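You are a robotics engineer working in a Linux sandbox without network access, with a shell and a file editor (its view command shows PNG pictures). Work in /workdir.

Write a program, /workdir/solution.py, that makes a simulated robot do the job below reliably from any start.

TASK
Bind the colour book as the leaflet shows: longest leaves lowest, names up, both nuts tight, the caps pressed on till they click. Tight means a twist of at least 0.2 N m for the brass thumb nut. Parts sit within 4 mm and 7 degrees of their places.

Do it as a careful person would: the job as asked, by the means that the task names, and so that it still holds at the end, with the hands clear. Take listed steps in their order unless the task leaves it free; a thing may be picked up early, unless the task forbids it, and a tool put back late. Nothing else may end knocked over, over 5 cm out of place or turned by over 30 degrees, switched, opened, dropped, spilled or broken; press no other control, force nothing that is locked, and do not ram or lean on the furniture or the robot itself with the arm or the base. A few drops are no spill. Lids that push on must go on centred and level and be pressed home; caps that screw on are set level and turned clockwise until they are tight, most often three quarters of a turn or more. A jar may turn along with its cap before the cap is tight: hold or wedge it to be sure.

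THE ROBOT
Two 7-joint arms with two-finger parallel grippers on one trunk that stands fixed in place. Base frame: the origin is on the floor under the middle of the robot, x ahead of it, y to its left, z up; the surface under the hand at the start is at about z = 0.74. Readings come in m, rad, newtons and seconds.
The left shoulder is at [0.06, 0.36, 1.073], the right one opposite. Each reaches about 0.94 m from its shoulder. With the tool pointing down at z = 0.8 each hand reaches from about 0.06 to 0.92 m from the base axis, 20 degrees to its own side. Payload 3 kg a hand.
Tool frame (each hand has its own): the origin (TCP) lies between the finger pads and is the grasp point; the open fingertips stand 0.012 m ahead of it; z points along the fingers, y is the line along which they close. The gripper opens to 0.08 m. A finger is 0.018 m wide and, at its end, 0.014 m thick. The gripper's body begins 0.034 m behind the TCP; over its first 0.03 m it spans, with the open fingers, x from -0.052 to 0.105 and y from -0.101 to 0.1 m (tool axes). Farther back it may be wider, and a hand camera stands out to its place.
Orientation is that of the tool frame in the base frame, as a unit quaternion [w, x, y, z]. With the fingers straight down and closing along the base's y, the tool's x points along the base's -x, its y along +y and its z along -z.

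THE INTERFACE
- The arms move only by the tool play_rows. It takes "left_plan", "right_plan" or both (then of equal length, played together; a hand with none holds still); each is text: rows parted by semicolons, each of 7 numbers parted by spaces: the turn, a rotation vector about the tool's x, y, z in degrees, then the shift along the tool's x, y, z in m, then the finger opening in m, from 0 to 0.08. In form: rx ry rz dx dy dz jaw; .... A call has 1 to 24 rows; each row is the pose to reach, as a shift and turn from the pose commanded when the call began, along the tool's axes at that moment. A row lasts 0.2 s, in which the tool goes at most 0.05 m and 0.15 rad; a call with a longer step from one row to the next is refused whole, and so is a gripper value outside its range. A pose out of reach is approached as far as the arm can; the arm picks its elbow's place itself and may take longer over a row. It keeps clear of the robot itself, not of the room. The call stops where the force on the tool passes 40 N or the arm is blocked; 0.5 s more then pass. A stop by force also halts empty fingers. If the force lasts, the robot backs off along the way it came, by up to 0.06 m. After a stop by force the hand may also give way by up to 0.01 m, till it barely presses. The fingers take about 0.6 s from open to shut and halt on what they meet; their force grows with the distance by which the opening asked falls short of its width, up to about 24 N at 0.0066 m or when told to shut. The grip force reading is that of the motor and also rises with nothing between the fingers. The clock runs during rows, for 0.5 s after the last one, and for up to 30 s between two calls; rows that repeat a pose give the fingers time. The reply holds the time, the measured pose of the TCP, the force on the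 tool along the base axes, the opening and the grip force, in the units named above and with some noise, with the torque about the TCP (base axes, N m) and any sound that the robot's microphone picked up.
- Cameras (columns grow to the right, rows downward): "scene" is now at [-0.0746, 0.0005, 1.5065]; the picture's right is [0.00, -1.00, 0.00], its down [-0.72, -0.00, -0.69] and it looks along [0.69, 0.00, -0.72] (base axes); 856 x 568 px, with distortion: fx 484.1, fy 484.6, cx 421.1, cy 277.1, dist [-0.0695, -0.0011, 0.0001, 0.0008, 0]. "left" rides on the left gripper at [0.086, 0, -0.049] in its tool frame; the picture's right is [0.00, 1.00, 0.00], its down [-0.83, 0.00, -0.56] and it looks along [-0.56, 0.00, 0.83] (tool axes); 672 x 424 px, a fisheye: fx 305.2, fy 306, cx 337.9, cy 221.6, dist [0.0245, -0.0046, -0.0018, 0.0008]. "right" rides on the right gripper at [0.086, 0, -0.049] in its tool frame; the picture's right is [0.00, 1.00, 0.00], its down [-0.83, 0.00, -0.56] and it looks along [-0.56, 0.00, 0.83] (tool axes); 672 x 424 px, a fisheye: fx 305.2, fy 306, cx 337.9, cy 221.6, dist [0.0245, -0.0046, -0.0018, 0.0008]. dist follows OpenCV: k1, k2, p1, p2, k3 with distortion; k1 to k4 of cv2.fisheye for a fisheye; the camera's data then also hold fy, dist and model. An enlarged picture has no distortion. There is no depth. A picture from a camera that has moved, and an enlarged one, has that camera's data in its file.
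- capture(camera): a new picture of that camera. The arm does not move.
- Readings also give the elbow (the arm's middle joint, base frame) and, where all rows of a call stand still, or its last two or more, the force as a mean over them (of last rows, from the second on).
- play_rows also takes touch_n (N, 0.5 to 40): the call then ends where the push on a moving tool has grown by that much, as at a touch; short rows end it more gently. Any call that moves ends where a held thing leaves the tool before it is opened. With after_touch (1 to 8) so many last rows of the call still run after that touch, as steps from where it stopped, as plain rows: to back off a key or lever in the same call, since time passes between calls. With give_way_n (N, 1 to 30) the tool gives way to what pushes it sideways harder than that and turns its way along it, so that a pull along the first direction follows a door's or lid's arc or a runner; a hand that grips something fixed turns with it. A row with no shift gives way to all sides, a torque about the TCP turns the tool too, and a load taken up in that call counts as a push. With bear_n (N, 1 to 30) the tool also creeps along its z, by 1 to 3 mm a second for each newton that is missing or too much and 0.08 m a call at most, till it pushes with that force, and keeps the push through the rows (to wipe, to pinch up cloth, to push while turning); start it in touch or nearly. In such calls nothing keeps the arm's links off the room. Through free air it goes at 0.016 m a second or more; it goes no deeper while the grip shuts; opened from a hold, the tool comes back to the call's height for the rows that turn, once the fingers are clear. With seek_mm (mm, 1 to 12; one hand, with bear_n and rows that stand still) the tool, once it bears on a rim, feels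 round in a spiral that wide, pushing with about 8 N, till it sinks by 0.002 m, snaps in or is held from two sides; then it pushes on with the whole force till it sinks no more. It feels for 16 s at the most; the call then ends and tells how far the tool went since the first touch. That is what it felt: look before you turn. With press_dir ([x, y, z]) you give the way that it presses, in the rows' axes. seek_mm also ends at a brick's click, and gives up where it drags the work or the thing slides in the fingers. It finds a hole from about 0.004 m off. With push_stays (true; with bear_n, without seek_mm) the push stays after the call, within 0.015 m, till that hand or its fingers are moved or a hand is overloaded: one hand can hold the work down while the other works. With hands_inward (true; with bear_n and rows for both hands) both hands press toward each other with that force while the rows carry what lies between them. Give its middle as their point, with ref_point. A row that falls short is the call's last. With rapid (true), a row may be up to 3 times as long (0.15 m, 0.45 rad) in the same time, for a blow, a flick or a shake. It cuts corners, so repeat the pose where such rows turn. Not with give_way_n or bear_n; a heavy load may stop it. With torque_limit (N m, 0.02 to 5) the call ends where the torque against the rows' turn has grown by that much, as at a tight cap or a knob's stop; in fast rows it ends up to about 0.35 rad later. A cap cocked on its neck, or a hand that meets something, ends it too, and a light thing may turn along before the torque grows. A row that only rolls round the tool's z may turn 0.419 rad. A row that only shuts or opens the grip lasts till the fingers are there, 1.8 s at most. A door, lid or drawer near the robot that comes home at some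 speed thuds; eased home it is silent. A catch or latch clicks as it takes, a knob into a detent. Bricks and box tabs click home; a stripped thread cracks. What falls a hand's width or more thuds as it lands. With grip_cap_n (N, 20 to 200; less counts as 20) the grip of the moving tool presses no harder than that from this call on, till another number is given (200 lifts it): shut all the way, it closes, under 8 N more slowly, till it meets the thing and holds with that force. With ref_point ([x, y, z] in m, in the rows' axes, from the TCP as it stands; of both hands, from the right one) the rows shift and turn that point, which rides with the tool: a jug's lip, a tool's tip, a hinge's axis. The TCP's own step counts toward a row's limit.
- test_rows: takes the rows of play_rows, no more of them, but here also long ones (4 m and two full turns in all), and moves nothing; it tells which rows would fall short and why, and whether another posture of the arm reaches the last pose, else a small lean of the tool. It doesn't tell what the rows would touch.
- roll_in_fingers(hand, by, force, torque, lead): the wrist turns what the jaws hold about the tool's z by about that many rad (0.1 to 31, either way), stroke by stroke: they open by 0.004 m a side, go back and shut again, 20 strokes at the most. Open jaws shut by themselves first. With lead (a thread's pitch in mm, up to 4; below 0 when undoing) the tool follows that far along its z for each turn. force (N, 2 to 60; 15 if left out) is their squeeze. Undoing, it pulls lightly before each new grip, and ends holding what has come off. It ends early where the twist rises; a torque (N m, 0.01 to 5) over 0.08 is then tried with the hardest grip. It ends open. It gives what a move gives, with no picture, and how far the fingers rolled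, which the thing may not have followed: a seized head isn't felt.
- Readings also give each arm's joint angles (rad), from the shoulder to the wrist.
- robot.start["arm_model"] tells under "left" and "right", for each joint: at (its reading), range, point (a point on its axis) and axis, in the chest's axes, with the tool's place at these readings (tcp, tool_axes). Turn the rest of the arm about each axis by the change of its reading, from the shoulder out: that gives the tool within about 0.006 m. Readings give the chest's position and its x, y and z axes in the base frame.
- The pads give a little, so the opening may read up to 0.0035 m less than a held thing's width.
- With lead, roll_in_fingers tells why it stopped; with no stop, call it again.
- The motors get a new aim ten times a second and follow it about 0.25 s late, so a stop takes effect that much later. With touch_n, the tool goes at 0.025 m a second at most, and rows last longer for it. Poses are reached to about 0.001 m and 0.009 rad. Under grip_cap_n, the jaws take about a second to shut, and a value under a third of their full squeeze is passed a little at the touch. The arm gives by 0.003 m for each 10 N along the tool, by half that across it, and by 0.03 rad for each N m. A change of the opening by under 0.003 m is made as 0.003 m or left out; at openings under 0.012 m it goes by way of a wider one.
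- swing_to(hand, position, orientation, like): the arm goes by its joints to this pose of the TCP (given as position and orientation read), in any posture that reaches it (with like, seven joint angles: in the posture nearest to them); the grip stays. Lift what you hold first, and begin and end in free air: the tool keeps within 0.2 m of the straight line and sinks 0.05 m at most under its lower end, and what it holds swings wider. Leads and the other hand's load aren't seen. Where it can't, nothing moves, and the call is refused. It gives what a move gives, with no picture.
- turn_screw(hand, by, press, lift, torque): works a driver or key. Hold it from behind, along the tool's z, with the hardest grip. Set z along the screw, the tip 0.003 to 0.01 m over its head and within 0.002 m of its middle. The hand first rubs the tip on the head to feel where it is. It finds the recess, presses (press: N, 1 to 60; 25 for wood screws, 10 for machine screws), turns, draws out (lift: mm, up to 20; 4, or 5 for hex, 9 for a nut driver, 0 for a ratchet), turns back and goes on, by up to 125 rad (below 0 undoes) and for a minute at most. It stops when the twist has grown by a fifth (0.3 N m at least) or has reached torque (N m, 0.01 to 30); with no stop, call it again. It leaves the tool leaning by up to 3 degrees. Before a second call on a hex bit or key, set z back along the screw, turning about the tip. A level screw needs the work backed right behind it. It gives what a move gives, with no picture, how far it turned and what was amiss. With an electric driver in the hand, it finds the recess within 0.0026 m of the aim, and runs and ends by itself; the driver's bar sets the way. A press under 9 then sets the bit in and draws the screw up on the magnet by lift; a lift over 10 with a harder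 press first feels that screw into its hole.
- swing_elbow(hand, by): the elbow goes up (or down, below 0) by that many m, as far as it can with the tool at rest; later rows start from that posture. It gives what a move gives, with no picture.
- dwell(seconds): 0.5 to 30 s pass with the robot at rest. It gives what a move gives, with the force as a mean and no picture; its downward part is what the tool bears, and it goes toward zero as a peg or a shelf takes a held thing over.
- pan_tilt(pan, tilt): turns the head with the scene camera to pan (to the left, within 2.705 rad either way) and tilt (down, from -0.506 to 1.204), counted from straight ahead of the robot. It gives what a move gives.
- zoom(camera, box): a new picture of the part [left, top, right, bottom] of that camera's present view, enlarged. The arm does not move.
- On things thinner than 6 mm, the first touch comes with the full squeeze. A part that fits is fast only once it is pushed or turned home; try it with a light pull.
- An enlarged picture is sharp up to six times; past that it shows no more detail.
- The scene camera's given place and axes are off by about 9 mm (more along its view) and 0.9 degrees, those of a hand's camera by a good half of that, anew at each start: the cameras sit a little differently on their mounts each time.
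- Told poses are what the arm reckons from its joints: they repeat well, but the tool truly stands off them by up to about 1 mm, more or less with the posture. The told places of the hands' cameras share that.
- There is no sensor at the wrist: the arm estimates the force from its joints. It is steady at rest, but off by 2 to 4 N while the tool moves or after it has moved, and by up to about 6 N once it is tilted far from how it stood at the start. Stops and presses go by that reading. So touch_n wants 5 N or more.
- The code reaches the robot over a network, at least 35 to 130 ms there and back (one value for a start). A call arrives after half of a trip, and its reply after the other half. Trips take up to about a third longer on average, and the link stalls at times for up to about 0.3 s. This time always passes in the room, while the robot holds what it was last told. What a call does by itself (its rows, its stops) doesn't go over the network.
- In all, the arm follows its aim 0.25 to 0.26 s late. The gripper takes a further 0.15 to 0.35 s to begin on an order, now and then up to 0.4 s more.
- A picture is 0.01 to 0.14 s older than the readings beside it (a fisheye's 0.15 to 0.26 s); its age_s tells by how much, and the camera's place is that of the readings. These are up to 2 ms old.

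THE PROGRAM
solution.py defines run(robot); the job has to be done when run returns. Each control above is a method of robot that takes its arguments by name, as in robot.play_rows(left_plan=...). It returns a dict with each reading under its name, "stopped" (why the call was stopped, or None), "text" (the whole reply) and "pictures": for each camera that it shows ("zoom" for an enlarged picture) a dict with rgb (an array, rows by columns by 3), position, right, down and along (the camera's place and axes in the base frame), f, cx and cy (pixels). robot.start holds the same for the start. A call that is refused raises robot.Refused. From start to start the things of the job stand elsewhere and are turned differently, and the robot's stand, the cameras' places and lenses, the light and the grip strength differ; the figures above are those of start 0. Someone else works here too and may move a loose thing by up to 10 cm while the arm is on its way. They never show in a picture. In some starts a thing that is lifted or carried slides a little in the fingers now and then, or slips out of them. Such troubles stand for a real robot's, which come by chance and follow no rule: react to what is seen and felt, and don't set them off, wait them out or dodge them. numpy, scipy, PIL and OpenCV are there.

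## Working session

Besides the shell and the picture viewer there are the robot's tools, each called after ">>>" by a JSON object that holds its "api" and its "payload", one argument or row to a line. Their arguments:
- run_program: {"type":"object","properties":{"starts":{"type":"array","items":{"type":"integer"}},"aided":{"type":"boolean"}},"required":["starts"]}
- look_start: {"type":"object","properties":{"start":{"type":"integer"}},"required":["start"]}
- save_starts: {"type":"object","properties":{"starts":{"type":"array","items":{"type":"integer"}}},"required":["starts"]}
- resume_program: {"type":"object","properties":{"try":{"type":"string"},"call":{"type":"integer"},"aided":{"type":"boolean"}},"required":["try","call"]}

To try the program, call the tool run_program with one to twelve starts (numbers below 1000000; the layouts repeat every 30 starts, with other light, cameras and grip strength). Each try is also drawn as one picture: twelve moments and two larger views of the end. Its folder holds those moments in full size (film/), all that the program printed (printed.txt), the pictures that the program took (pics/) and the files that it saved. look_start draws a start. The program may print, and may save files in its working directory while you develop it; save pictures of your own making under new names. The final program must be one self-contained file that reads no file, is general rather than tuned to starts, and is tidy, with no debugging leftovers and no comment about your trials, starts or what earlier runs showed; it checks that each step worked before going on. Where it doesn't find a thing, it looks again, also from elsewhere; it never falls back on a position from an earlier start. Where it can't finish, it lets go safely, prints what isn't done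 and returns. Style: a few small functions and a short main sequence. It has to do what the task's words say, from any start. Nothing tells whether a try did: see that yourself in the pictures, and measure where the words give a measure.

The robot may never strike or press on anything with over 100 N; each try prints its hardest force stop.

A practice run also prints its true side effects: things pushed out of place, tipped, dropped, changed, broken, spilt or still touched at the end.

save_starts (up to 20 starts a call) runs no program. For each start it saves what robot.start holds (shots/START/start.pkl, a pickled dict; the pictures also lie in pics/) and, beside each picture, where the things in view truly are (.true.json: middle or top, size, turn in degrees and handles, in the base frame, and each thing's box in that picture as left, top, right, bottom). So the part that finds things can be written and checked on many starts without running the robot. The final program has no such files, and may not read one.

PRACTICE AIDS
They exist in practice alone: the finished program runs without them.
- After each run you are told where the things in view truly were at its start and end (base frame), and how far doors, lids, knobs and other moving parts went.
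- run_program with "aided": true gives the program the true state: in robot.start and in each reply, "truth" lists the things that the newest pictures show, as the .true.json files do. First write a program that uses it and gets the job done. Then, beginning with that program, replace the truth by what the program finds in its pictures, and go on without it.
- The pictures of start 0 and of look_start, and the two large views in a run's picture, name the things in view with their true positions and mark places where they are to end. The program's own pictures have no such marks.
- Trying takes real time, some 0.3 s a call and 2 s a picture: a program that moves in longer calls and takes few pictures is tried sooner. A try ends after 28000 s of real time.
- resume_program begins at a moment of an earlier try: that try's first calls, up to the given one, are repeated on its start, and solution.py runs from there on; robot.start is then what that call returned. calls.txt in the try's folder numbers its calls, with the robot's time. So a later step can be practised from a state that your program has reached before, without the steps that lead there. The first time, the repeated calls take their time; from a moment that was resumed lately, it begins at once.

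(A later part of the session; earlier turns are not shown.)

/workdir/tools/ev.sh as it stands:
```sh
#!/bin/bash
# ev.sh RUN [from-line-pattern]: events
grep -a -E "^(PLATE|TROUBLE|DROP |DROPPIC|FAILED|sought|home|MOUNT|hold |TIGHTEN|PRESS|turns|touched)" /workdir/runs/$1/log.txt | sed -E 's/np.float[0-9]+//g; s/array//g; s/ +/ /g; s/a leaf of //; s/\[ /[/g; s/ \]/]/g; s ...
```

>>> {"api": "run_program", "payload": {
  "starts": [40,33,36,38,39,44,45,46]
}}

```text
start 40: the program ran to its end; ended at 1376 s after 799 calls; force stops 0; side effects: none; picture: runs/063_start40/film.png
truly, at the start (base frame, m): clay shade leaf middle [0.796, 0.322, 0.759], turned -90.0 degrees; sage shade leaf middle [0.653, 0.322, 0.759], turned -90.0 degrees; pine shade leaf middle [0.781, 0.248, 0.759], turned -90.0 degrees; mist shade leaf middle [0.638, 0.248, 0.759], turned -90.0 degrees; peach shade leaf middle [0.819, 0.174, 0.759], turned -90.0 degrees; brick shade leaf middle [0.676, 0.174, 0.759], turned -90.0 degrees; moss shade leaf middle [0.804, 0.1, 0.759], turned -90.0 degrees; amber shade leaf middle [0.661, 0.1, 0.759], turned -90.0 degrees; willow shade leaf middle [0.818, -0.16, 0.759], turned -90.0 degrees; ivy shade leaf middle [0.675, -0.16, 0.759], turned -90.0 degrees; rust shade leaf middle [0.781, -0.234, 0.759], turned -90.0 degrees; shell shade leaf middle [0.638, -0.234, 0.759], turned -90.0 degrees; fern shade leaf middle [0.796, -0.308, 0.759], turned -90.0 degrees; apricot shade leaf middle [0.653, -0.308, 0.759], turned -90.0 degrees; clamp bar middle [0.588, -0.03, 0.76], turned -90.0 degrees; brass thumb nut middle [0.575, -0.376, 0.756], turned 63.0 degrees
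truly, at the end (base frame, m): clay shade leaf middle [0.733, -0.066, 0.773], turned -90.0 degrees; sage shade leaf middle [0.748, 0.006, 0.783], turned -91.0 degrees; pine shade leaf middle [0.718, 0.006, 0.763], turned -90.0 degrees; mist shade leaf middle [0.763, 0.006, 0.793], turned -90.0 degrees; peach shade leaf middle [0.755, -0.066, 0.788], turned -90.0 degrees; brick shade leaf middle [0.725, -0.066, 0.768], turned -90.0 degrees; moss shade leaf middle [0.741, 0.006, 0.778], turned -90.0 degrees; amber shade leaf middle [0.741, -0.067, 0.778], turned -90.0 degrees; willow shade leaf middle [0.755, 0.005, 0.788], turned -89.0 degrees; ivy shade leaf middle [0.725, 0.006, 0.768], turned -90.0 degrees; rust shade leaf middle [0.718, -0.066, 0.763], turned -90.0 degrees; shell shade leaf middle [0.763, -0.066, 0.793], turned -90.0 degrees; fern shade leaf middle [0.733, 0.005, 0.773], turned -90.0 degrees; apricot shade leaf middle [0.748, -0.066, 0.783], turned -90.0 degrees; clamp bar middle [0.782, -0.029, 0.799], turned -90.0 degrees; brass thumb nut middle [0.772, -0.233, 0.756], turned -102.0 degrees
bound

start 33: the program ran to its end; ended at 1081 s after 629 calls; force stops 0; side effects: none; picture: runs/063_start33/film.png
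truly, at the start (base frame, m): clay shade leaf middle [0.796, 0.272, 0.759], turned -90.0 degrees; sage shade leaf middle [0.653, 0.272, 0.759], turned -90.0 degrees; pine shade leaf middle [0.781, 0.198, 0.759], turned -90.0 degrees; mist shade leaf middle [0.638, 0.198, 0.759], turned -90.0 degrees; peach shade leaf middle [0.819, 0.124, 0.759], turned -90.0 degrees; brick shade leaf middle [0.676, 0.124, 0.759], turned -90.0 degrees; moss shade leaf middle [0.804, 0.05, 0.759], turned -90.0 degrees; amber shade leaf middle [0.661, 0.05, 0.759], turned -90.0 degrees; willow shade leaf middle [0.818, -0.21, 0.759], turned -90.0 degrees; ivy shade leaf middle [0.675, -0.21, 0.759], turned -90.0 degrees; rust shade leaf middle [0.781, -0.284, 0.759], turned -90.0 degrees; shell shade leaf middle [0.638, -0.284, 0.759], turned -90.0 degrees; fern shade leaf middle [0.796, -0.358, 0.759], turned -90.0 degrees; apricot shade leaf middle [0.653, -0.358, 0.759], turned -90.0 degrees; clamp bar middle [0.588, -0.08, 0.76], turned -90.0 degrees; brass thumb nut middle [0.686, -0.528, 0.747], turned 53.0 degrees
truly, at the end (base frame, m): clay shade leaf middle [0.736, -0.117, 0.773], turned -90.0 degrees; sage shade leaf middle [0.752, -0.045, 0.783], turned -90.0 degrees; pine shade leaf middle [0.722, -0.045, 0.763], turned -90.0 degrees; mist shade leaf middle [0.766, -0.045, 0.793], turned -90.0 degrees; peach shade leaf middle [0.759, -0.116, 0.788], turned -90.0 degrees; brick shade leaf middle [0.728, -0.116, 0.768], turned -90.0 degrees; moss shade leaf middle [0.744, -0.045, 0.778], turned -90.0 degrees; amber shade leaf middle [0.744, -0.116, 0.778], turned -90.0 degrees; willow shade leaf middle [0.759, -0.045, 0.788], turned -90.0 degrees; ivy shade leaf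 middle [0.729, -0.045, 0.768], turned -90.0 degrees; rust shade leaf middle [0.721, -0.116, 0.763], turned -90.0 degrees; shell shade leaf middle [0.766, -0.116, 0.793], turned -90.0 degrees; fern shade leaf middle [0.737, -0.045, 0.773], turned -90.0 degrees; apricot shade leaf middle [0.751, -0.116, 0.783], turned -90.0 degrees; clamp bar middle [0.786, -0.081, 0.799], turned -90.0 degrees; brass thumb nut middle [0.785, -0.357, 0.756], turned -23.0 degrees
bound

start 36: the program ran to its end; ended at 840 s after 517 calls; force stops 0; side effects: none; picture: runs/063_start36/film.png
truly, at the start (base frame, m): clay shade leaf middle [0.796, 0.372, 0.759], turned -90.0 degrees; sage shade leaf middle [0.653, 0.372, 0.759], turned -90.0 degrees; pine shade leaf middle [0.781, 0.298, 0.759], turned -90.0 degrees; mist shade leaf middle [0.638, 0.298, 0.759], turned -90.0 degrees; peach shade leaf middle [0.819, 0.224, 0.759], turned -90.0 degrees; brick shade leaf middle [0.676, 0.224, 0.759], turned -90.0 degrees; moss shade leaf middle [0.804, 0.15, 0.759], turned -90.0 degrees; amber shade leaf middle [0.661, 0.15, 0.759], turned -90.0 degrees; willow shade leaf middle [0.818, -0.11, 0.759], turned -90.0 degrees; ivy shade leaf middle [0.675, -0.11, 0.759], turned -90.0 degrees; rust shade leaf middle [0.781, -0.184, 0.759], turned -90.0 degrees; shell shade leaf middle [0.638, -0.184, 0.759], turned -90.0 degrees; fern shade leaf middle [0.796, -0.258, 0.759], turned -90.0 degrees; apricot shade leaf middle [0.653, -0.258, 0.759], turned -90.0 degrees; clamp bar middle [0.588, 0.02, 0.76], turned -90.0 degrees; brass thumb nut middle [0.791, -0.373, 0.756], turned 151.0 degrees
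truly, at the end (base frame, m): clay shade leaf middle [0.734, -0.016, 0.773], turned -90.0 degrees; sage shade leaf middle [0.749, 0.056, 0.783], turned -90.0 degrees; pine shade leaf middle [0.719, 0.056, 0.763], turned -90.0 degrees; mist shade leaf middle [0.764, 0.056, 0.793], turned -91.0 degrees; peach shade leaf middle [0.756, -0.016, 0.788], turned -90.0 degrees; brick shade leaf middle [0.727, -0.016, 0.768], turned -90.0 degrees; moss shade leaf middle [0.742, 0.056, 0.778], turned -90.0 degrees; amber shade leaf middle [0.742, -0.016, 0.778], turned -90.0 degrees; willow shade leaf middle [0.757, 0.055, 0.788], turned -90.0 degrees; ivy shade leaf middle [0.727, 0.056, 0.768], turned -90.0 degrees; rust shade leaf middle [0.719, -0.016, 0.763], turned -90.0 degrees; shell shade leaf middle [0.764, -0.017, 0.793], turned -90.0 degrees; fern shade leaf middle [0.734, 0.056, 0.773], turned -90.0 degrees; apricot shade leaf middle [0.748, -0.016, 0.783], turned -90.0 degrees; clamp bar middle [0.783, 0.019, 0.799], turned -91.0 degrees; brass thumb nut middle [0.787, -0.26, 0.756], turned -166.0 degrees
bound

start 38: the program ran to its end; ended at 934 s after 559 calls; force stops 0; side effects: none; picture: runs/063_start38/film.png
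truly, at the start (base frame, m): clay shade leaf middle [0.796, 0.322, 0.759], turned -90.0 degrees; sage shade leaf middle [0.653, 0.322, 0.759], turned -90.0 degrees; pine shade leaf middle [0.781, 0.248, 0.759], turned -90.0 degrees; mist shade leaf middle [0.638, 0.248, 0.759], turned -90.0 degrees; peach shade leaf middle [0.819, 0.174, 0.759], turned -90.0 degrees; brick shade leaf middle [0.676, 0.174, 0.759], turned -90.0 degrees; moss shade leaf middle [0.804, 0.1, 0.759], turned -90.0 degrees; amber shade leaf middle [0.661, 0.1, 0.759], turned -90.0 degrees; willow shade leaf middle [0.819, -0.16, 0.759], turned -90.0 degrees; ivy shade leaf middle [0.676, -0.16, 0.759], turned -90.0 degrees; rust shade leaf middle [0.781, -0.234, 0.759], turned -90.0 degrees; shell shade leaf middle [0.638, -0.234, 0.759], turned -90.0 degrees; fern shade leaf middle [0.796, -0.308, 0.759], turned -90.0 degrees; apricot shade leaf middle [0.653, -0.308, 0.759], turned -90.0 degrees; clamp bar middle [0.588, -0.03, 0.76], turned -90.0 degrees; brass thumb nut middle [0.798, -0.364, 0.756], turned 178.0 degrees
truly, at the end (base frame, m): clay shade leaf middle [0.734, -0.066, 0.773], turned -90.0 degrees; sage shade leaf middle [0.748, 0.005, 0.783], turned -90.0 degrees; pine shade leaf middle [0.719, 0.006, 0.763], turned -90.0 degrees; mist shade leaf middle [0.763, 0.006, 0.793], turned -90.0 degrees; peach shade leaf middle [0.756, -0.067, 0.788], turned -90.0 degrees; brick shade leaf middle [0.726, -0.066, 0.768], turned -90.0 degrees; moss shade leaf middle [0.741, 0.006, 0.778], turned -90.0 degrees; amber shade leaf middle [0.741, -0.066, 0.778], turned -90.0 degrees; willow shade leaf middle [0.757, 0.005, 0.788], turned -90.0 degrees; ivy shade leaf middle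 [0.727, 0.006, 0.768], turned -90.0 degrees; rust shade leaf middle [0.719, -0.066, 0.763], turned -90.0 degrees; shell shade leaf middle [0.763, -0.066, 0.793], turned -90.0 degrees; fern shade leaf middle [0.734, 0.006, 0.773], turned -90.0 degrees; apricot shade leaf middle [0.749, -0.066, 0.783], turned -90.0 degrees; clamp bar middle [0.783, -0.029, 0.799], turned -90.0 degrees; brass thumb nut middle [0.77, -0.234, 0.756], turned 83.0 degrees
bound

start 39: the program ran to its end; ended at 991 s after 615 calls; force stops 0; side effects: none; picture: runs/063_start39/film.png
truly, at the start (base frame, m): clay shade leaf middle [0.796, 0.422, 0.759], turned -90.0 degrees; sage shade leaf middle [0.653, 0.422, 0.759], turned -90.0 degrees; pine shade leaf middle [0.781, 0.348, 0.759], turned -90.0 degrees; mist shade leaf middle [0.638, 0.348, 0.759], turned -90.0 degrees; peach shade leaf middle [0.819, 0.274, 0.759], turned -90.0 degrees; brick shade leaf middle [0.676, 0.274, 0.759], turned -90.0 degrees; moss shade leaf middle [0.804, 0.2, 0.759], turned -90.0 degrees; amber shade leaf middle [0.661, 0.2, 0.759], turned -90.0 degrees; willow shade leaf middle [0.818, -0.06, 0.759], turned -90.0 degrees; ivy shade leaf middle [0.675, -0.06, 0.759], turned -90.0 degrees; rust shade leaf middle [0.781, -0.134, 0.759], turned -90.0 degrees; shell shade leaf middle [0.638, -0.134, 0.759], turned -90.0 degrees; fern shade leaf middle [0.796, -0.208, 0.759], turned -90.0 degrees; apricot shade leaf middle [0.653, -0.208, 0.759], turned -90.0 degrees; clamp bar middle [0.588, 0.07, 0.76], turned -90.0 degrees; brass thumb nut middle [0.75, -0.377, 0.747], turned -163.0 degrees
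truly, at the end (base frame, m): clay shade leaf middle [0.733, 0.034, 0.773], turned -90.0 degrees; sage shade leaf middle [0.748, 0.106, 0.783], turned -90.0 degrees; pine shade leaf middle [0.718, 0.106, 0.763], turned -90.0 degrees; mist shade leaf middle [0.763, 0.106, 0.793], turned -90.0 degrees; peach shade leaf middle [0.756, 0.034, 0.788], turned -90.0 degrees; brick shade leaf middle [0.726, 0.034, 0.768], turned -90.0 degrees; moss shade leaf middle [0.741, 0.106, 0.778], turned -89.0 degrees; amber shade leaf middle [0.741, 0.035, 0.778], turned -90.0 degrees; willow shade leaf middle [0.756, 0.106, 0.788], turned -90.0 degrees; ivy shade leaf middle [0.726, 0.106, 0.768], turned -90.0 degrees; rust shade leaf middle [0.719, 0.035, 0.763], turned -90.0 degrees; shell shade leaf middle [0.763, 0.034, 0.793], turned -90.0 degrees; fern shade leaf middle [0.733, 0.106, 0.773], turned -90.0 degrees; apricot shade leaf middle [0.748, 0.034, 0.783], turned -90.0 degrees; clamp bar middle [0.783, 0.07, 0.799], turned -90.0 degrees; brass thumb nut middle [0.786, -0.209, 0.756], turned 125.0 degrees
bound

start 44: the program ran to its end; ended at 843 s after 522 calls; force stops 0; side effects: none; picture: runs/063_start44/film.png
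truly, at the start (base frame, m): clay shade leaf middle [0.796, 0.372, 0.759], turned -90.0 degrees; sage shade leaf middle [0.653, 0.372, 0.759], turned -90.0 degrees; pine shade leaf middle [0.781, 0.298, 0.759], turned -90.0 degrees; mist shade leaf middle [0.638, 0.298, 0.759], turned -90.0 degrees; peach shade leaf middle [0.819, 0.224, 0.759], turned -90.0 degrees; brick shade leaf middle [0.676, 0.224, 0.759], turned -90.0 degrees; moss shade leaf middle [0.804, 0.15, 0.759], turned -90.0 degrees; amber shade leaf middle [0.661, 0.15, 0.759], turned -90.0 degrees; willow shade leaf middle [0.818, -0.11, 0.759], turned -90.0 degrees; ivy shade leaf middle [0.675, -0.11, 0.759], turned -90.0 degrees; rust shade leaf middle [0.781, -0.184, 0.759], turned -90.0 degrees; shell shade leaf middle [0.638, -0.184, 0.759], turned -90.0 degrees; fern shade leaf middle [0.796, -0.258, 0.759], turned -90.0 degrees; apricot shade leaf middle [0.653, -0.258, 0.759], turned -90.0 degrees; clamp bar middle [0.588, 0.02, 0.76], turned -90.0 degrees; brass thumb nut middle [0.907, -0.27, 0.747], turned -155.0 degrees
truly, at the end (base frame, m): clay shade leaf middle [0.734, -0.016, 0.773], turned -89.0 degrees; sage shade leaf middle [0.748, 0.057, 0.783], turned -90.0 degrees; pine shade leaf middle [0.718, 0.056, 0.763], turned -90.0 degrees; mist shade leaf middle [0.762, 0.056, 0.793], turned -90.0 degrees; peach shade leaf middle [0.756, -0.016, 0.788], turned -90.0 degrees; brick shade leaf middle [0.726, -0.016, 0.768], turned -90.0 degrees; moss shade leaf middle [0.741, 0.055, 0.778], turned -89.0 degrees; amber shade leaf middle [0.741, -0.016, 0.778], turned -90.0 degrees; willow shade leaf middle [0.756, 0.056, 0.788], turned -90.0 degrees; ivy shade leaf middle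 [0.726, 0.056, 0.768], turned -90.0 degrees; rust shade leaf middle [0.718, -0.015, 0.763], turned -90.0 degrees; shell shade leaf middle [0.763, -0.016, 0.793], turned -90.0 degrees; fern shade leaf middle [0.733, 0.056, 0.773], turned -90.0 degrees; apricot shade leaf middle [0.748, -0.016, 0.783], turned -90.0 degrees; clamp bar middle [0.782, 0.02, 0.799], turned -90.0 degrees; brass thumb nut middle [0.771, -0.182, 0.756], turned 118.0 degrees
bound

start 45: the program ran to its end; ended at 883 s after 524 calls; force stops 0; side effects: none; picture: runs/063_start45/film.png
truly, at the start (base frame, m): clay shade leaf middle [0.796, 0.322, 0.759], turned -90.0 degrees; sage shade leaf middle [0.653, 0.322, 0.759], turned -90.0 degrees; pine shade leaf middle [0.781, 0.248, 0.759], turned -90.0 degrees; mist shade leaf middle [0.638, 0.248, 0.759], turned -90.0 degrees; peach shade leaf middle [0.819, 0.174, 0.759], turned -90.0 degrees; brick shade leaf middle [0.676, 0.174, 0.759], turned -90.0 degrees; moss shade leaf middle [0.804, 0.1, 0.759], turned -90.0 degrees; amber shade leaf middle [0.661, 0.1, 0.759], turned -90.0 degrees; willow shade leaf middle [0.818, -0.16, 0.759], turned -90.0 degrees; ivy shade leaf middle [0.675, -0.16, 0.759], turned -90.0 degrees; rust shade leaf middle [0.781, -0.234, 0.759], turned -90.0 degrees; shell shade leaf middle [0.638, -0.234, 0.759], turned -90.0 degrees; fern shade leaf middle [0.796, -0.308, 0.759], turned -90.0 degrees; apricot shade leaf middle [0.653, -0.308, 0.759], turned -90.0 degrees; clamp bar middle [0.588, -0.03, 0.76], turned -90.0 degrees; brass thumb nut middle [0.911, -0.333, 0.747], turned -46.0 degrees
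truly, at the end (base frame, m): clay shade leaf middle [0.733, -0.066, 0.773], turned -90.0 degrees; sage shade leaf middle [0.748, 0.006, 0.783], turned -90.0 degrees; pine shade leaf middle [0.718, 0.005, 0.763], turned -90.0 degrees; mist shade leaf middle [0.762, 0.006, 0.793], turned -90.0 degrees; peach shade leaf middle [0.755, -0.066, 0.788], turned -90.0 degrees; brick shade leaf middle [0.725, -0.065, 0.768], turned -90.0 degrees; moss shade leaf middle [0.741, 0.006, 0.778], turned -90.0 degrees; amber shade leaf middle [0.74, -0.066, 0.778], turned -90.0 degrees; willow shade leaf middle [0.756, 0.005, 0.788], turned -90.0 degrees; ivy shade leaf middle [0.726, 0.006, 0.768], turned -90.0 degrees; rust shade leaf middle [0.718, -0.066, 0.763], turned -90.0 degrees; shell shade leaf middle [0.763, -0.066, 0.793], turned -90.0 degrees; fern shade leaf middle [0.733, 0.006, 0.773], turned -90.0 degrees; apricot shade leaf middle [0.748, -0.066, 0.783], turned -90.0 degrees; clamp bar middle [0.782, -0.03, 0.799], turned -90.0 degrees; brass thumb nut middle [0.772, -0.235, 0.756], turned -104.0 degrees
bound

start 46: the program ran to its end; ended at 818 s after 513 calls; force stops 0; side effects: none; picture: runs/063_start46/film.png
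truly, at the start (base frame, m): clay shade leaf middle [0.796, 0.372, 0.759], turned -90.0 degrees; sage shade leaf middle [0.653, 0.372, 0.759], turned -90.0 degrees; pine shade leaf middle [0.781, 0.298, 0.759], turned -90.0 degrees; mist shade leaf middle [0.638, 0.298, 0.759], turned -90.0 degrees; peach shade leaf middle [0.819, 0.224, 0.759], turned -90.0 degrees; brick shade leaf middle [0.676, 0.224, 0.759], turned -90.0 degrees; moss shade leaf middle [0.804, 0.15, 0.759], turned -90.0 degrees; amber shade leaf middle [0.661, 0.15, 0.759], turned -90.0 degrees; willow shade leaf middle [0.819, -0.11, 0.759], turned -90.0 degrees; ivy shade leaf middle [0.676, -0.11, 0.759], turned -90.0 degrees; rust shade leaf middle [0.781, -0.184, 0.759], turned -90.0 degrees; shell shade leaf middle [0.638, -0.184, 0.759], turned -90.0 degrees; fern shade leaf middle [0.796, -0.258, 0.759], turned -90.0 degrees; apricot shade leaf middle [0.653, -0.258, 0.759], turned -90.0 degrees; clamp bar middle [0.588, 0.02, 0.76], turned -90.0 degrees; brass thumb nut middle [0.734, -0.419, 0.747], turned 98.0 degrees
truly, at the end (base frame, m): clay shade leaf middle [0.733, -0.016, 0.773], turned -91.0 degrees; sage shade leaf middle [0.748, 0.055, 0.783], turned -90.0 degrees; pine shade leaf middle [0.719, 0.056, 0.763], turned -90.0 degrees; mist shade leaf middle [0.763, 0.056, 0.793], turned -90.0 degrees; peach shade leaf middle [0.756, -0.017, 0.788], turned -90.0 degrees; brick shade leaf middle [0.726, -0.016, 0.768], turned -91.0 degrees; moss shade leaf middle [0.741, 0.056, 0.778], turned -90.0 degrees; amber shade leaf middle [0.741, -0.016, 0.778], turned -91.0 degrees; willow shade leaf middle [0.756, 0.056, 0.788], turned -90.0 degrees; ivy shade leaf middle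 [0.726, 0.056, 0.768], turned -90.0 degrees; rust shade leaf middle [0.719, -0.016, 0.763], turned -90.0 degrees; shell shade leaf middle [0.763, -0.017, 0.793], turned -90.0 degrees; fern shade leaf middle [0.733, 0.055, 0.773], turned -90.0 degrees; apricot shade leaf middle [0.748, -0.016, 0.783], turned -90.0 degrees; clamp bar middle [0.782, 0.019, 0.799], turned -91.0 degrees; brass thumb nut middle [0.787, -0.257, 0.756], turned 17.0 degrees
bound
```

```bash
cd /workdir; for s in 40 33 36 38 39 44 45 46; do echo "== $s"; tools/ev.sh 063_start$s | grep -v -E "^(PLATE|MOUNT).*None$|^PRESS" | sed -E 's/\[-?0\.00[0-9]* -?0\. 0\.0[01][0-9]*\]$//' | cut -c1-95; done
```

```text
== 40
hold right nut [0.575 -0.375 0.759] 2.1 0 [10. 25. 0.] 0.237 
TROUBLE a part slipped out of the fingers
MOUNT nut [0. -0.048 0.056] [0.780 -0.264 0.760]
hold right nut [0.628 -0.445 0.753] 51.0 0 [-96. -25. 0.] None [-0. 0. 0.008]
hold right nut [0.786 -0.303 0.759] 3.2 0 [-125. 25. 0.] 0.138 
TROUBLE a part slipped out of the fingers
MOUNT nut [0. -0.048 0.056] [0.786 -0.306 0.760]
hold right nut [0.787 -0.308 0.759] 2.5 0 [-88. 25. 0.] 0.136 
hold right nut [0.807 -0.259 0.754] 149.2 0 [-119. -25. 0.] None 
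hold left nut [0.671 -0.161 0.762] 54.3 0 [111. -20. 0.] None [0. 0. 0.008]
hold right nut [0.661 -0.161 0.758] 3.0 3 [20. 25. 0.] 0.136 
hold right cap [0.744 -0.373 0.757] 1.5 0 [-42. 25. 0.] 0.136 
TROUBLE a part slipped out of the fingers
MOUNT cap [0. -0.024 0.054] [0.745 -0.375 0.760]
hold right cap [0.688 -0.362 0.757] 1.3 0 [-29. 25. 0.] 0.183 
hold right cap [0.765 -0.389 0.757] 142.8 1 [-29. 47. 0.] None 
hold left cap [0.667 -0.161 0.756] 59.9 0 [107. -15. 0.] None [-0. 0. 0.009]
hold right cap [0.660 -0.160 0.756] 4.1 3 [-156. 25. 0.] 0.147 
== 33
TROUBLE 111 mm and its posts are not to be made out
PLATE 111 mm [0. 0.036 0.02] [0.650 -0.044 0.760]
sought 111 mm [0.846 0.051 0.763] [-0.2 -1.2 0.4] True 0.105
hold right nut [0.686 -0.528 0.751] 2.0 0 [-6. 25. 0.] 0.557 
hold right nut [0.751 -0.517 0.751] 3.5 0 [-155. 25. 0.] 0.557 
TROUBLE a nut is no longer where it was
MOUNT nut [0. 0.048 0.056] [0.751 -0.518 0.760]
hold right nut [0.754 -0.577 0.751] 1.3 0 [-50. 25. 0.] 0.364 
hold right cap [0.866 -0.480 0.758] 1.9 0 [-72. 25. 0.] 0.364 
TROUBLE a cap does not go on its post
MOUNT cap [0. -0.024 0.054] [0.784 -0.105 0.760]
hold right cap [0.568 -0.413 0.757] 1.7 1 [-39. 33. 0.] -1.332 
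TROUBLE a cap does not go on its post
MOUNT cap [0. 0.024 0.054] [0.786 -0.061 0.760]
== 36
hold right nut [0.790 -0.373 0.759] 3.1 0 [-125. 25. 0.] -0.437 
hold right nut [0.803 -0.445 0.750] 5.3 0 [-4. 25. 0.] -0.437 
hold right cap [0.561 -0.286 0.757] 2.4 0 [-79. 25. 0.] -0.437 
hold right cap [0.910 -0.238 0.748] 5.8 0 [-25. 33. 0.] -0.173 
== 38
TROUBLE a part slipped out of the fingers
PLATE 81 mm [0. -0.036 0.03] [0.603 0.174 0.760]
sought 81 mm [0.633 0.175 0.767] [-0. -12.4 0.] True 0.129
home left 0.0 [-0.026 0. -0.006] 0.0 0 0
sought 81 mm [0.843 0.174 0.763] [-0.2 -2.5 -0.5] True 0.134
hold right nut [0.884 -0.404 0.759] 1.7 0 [-10. 25. 0.] 0.293 
hold right nut [0.800 -0.374 0.759] 3.9 0 [12. 25. 0.] 0.293 
hold right cap [0.570 -0.311 0.757] 2.7 0 [-98. 25. 0.] 0.293 
hold right cap [0.697 -0.419 0.757] 2.9 0 [-117. 25. 0.] -0.030 
== 39
hold right nut [0.749 -0.376 0.750] 2.3 5 [-1. 33. 0.] -0.159 
hold right nut [0.768 -0.320 0.759] 1.6 0 [-11. 25. 0.] 11.072 
hold right cap [0.873 -0.313 0.757] 1.5 0 [-15. 25. 0.] -0.159 
TROUBLE a cap is no longer where it was
MOUNT cap [0. -0.024 0.054] [0.875 -0.313 0.760]
hold right cap [0.667 -0.393 0.748] 2.1 2 [-32. 42. 0.] 0.314 
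TROUBLE the right hand does not get to [0.754 0.047 0.848]
MOUNT cap [0. -0.024 0.054] [0.751 -0.045 0.760]
hold right cap [0.667 -0.392 0.748] 1.9 1 [-1. 25. 0.] 0.321 
hold right cap [0.859 -0.262 0.757] 1.9 0 [-27. 25. 0.] 0.316 
== 44
hold right nut [0.831 -0.341 0.760] 5.3 1 [14. 33. 0.] -0.042 
hold right nut [0.906 -0.27 0.751] 6.1 0 [13. 33. 0.] -0.042 
hold right cap [0.756 -0.32 0.757] 1.3 0 [-31. 25. 0.] -0.042 
hold right cap [0.591 -0.339 0.757] 3.1 0 [17. 25. 0.] 0.259 
== 45
hold right nut [0.618 -0.363 0.759] 2.1 0 [12. 25. 0.] 0.191 
hold right nut [0.910 -0.331 0.751] 3.4 0 [-22. 33. 0.] 0.191 
hold right cap [0.882 -0.490 0.749] 1.9 0 [-5. 25. 0.] 0.191 
hold right cap [0.510 -0.269 0.748] 64.6 0 [-5. -15. 0.] None 
hold right cap [0.668 -0.164 0.758] 3.0 0 [-99. 25. 0.] 0.016 
== 46
hold right nut [0.734 -0.418 0.750] 2.3 1 [-0. 33. 0.] -0.576 
hold right nut [0.604 -0.314 0.76] 3.4 0 [-132. 25. 0.] -0.576 
hold right cap [0.598 -0.377 0.757] 2.9 0 [-115. 25. 0.] -0.576 
hold right cap [0.681 -0.372 0.757] 2.9 0 [-115. 25. 0.] -0.339 
```

```bash
cd /workdir && ls && ls tries 2>/dev/null | tail -12; wc -l src/*.py; cat tools/build.sh; cat tools/ev.sh
```

```text
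__pycache__
dev
log.txt
pics
runs
shots
solution.py
src
start0
tools
  194 src/a_core.py
  310 src/b_plates.py
  272 src/c_arm.py
  178 src/d_survey.py
  251 src/e_stack.py
  230 src/f_small.py
  326 src/g_mount.py
   84 src/h_bench.py
   12 src/i_main.py
 1857 total
#!/bin/bash
# build.sh [extra main]  -> dev build ; build.sh final -> stripped
cd /workdir
if [ "$1" = final ]; then cat src/*.py | grep -v '#DBG' > solution.py; else cat src/*.py $1 > solution.py; fi
python3 -m py_compile solution.py
#!/bin/bash
# ev.sh RUN [from-line-pattern]: events
grep -a -E "^(PLATE|TROUBLE|DROP |DROPPIC|FAILED|sought|home|MOUNT|hold |TIGHTEN|PRESS|turns|touched)" /workdir/runs/$1/log.txt | sed -E 's/np.float[0-9]+//g; s/array//g; s/ +/ /g; s/a leaf of //; s/\[ /[/g; s/ \]/]/g; s/([0-9]\.[0-9]{3})[0-9]+/\1/g; s/TROUBLE dropped on purpose//' | grep -v '^$' | cut -c1-130
```

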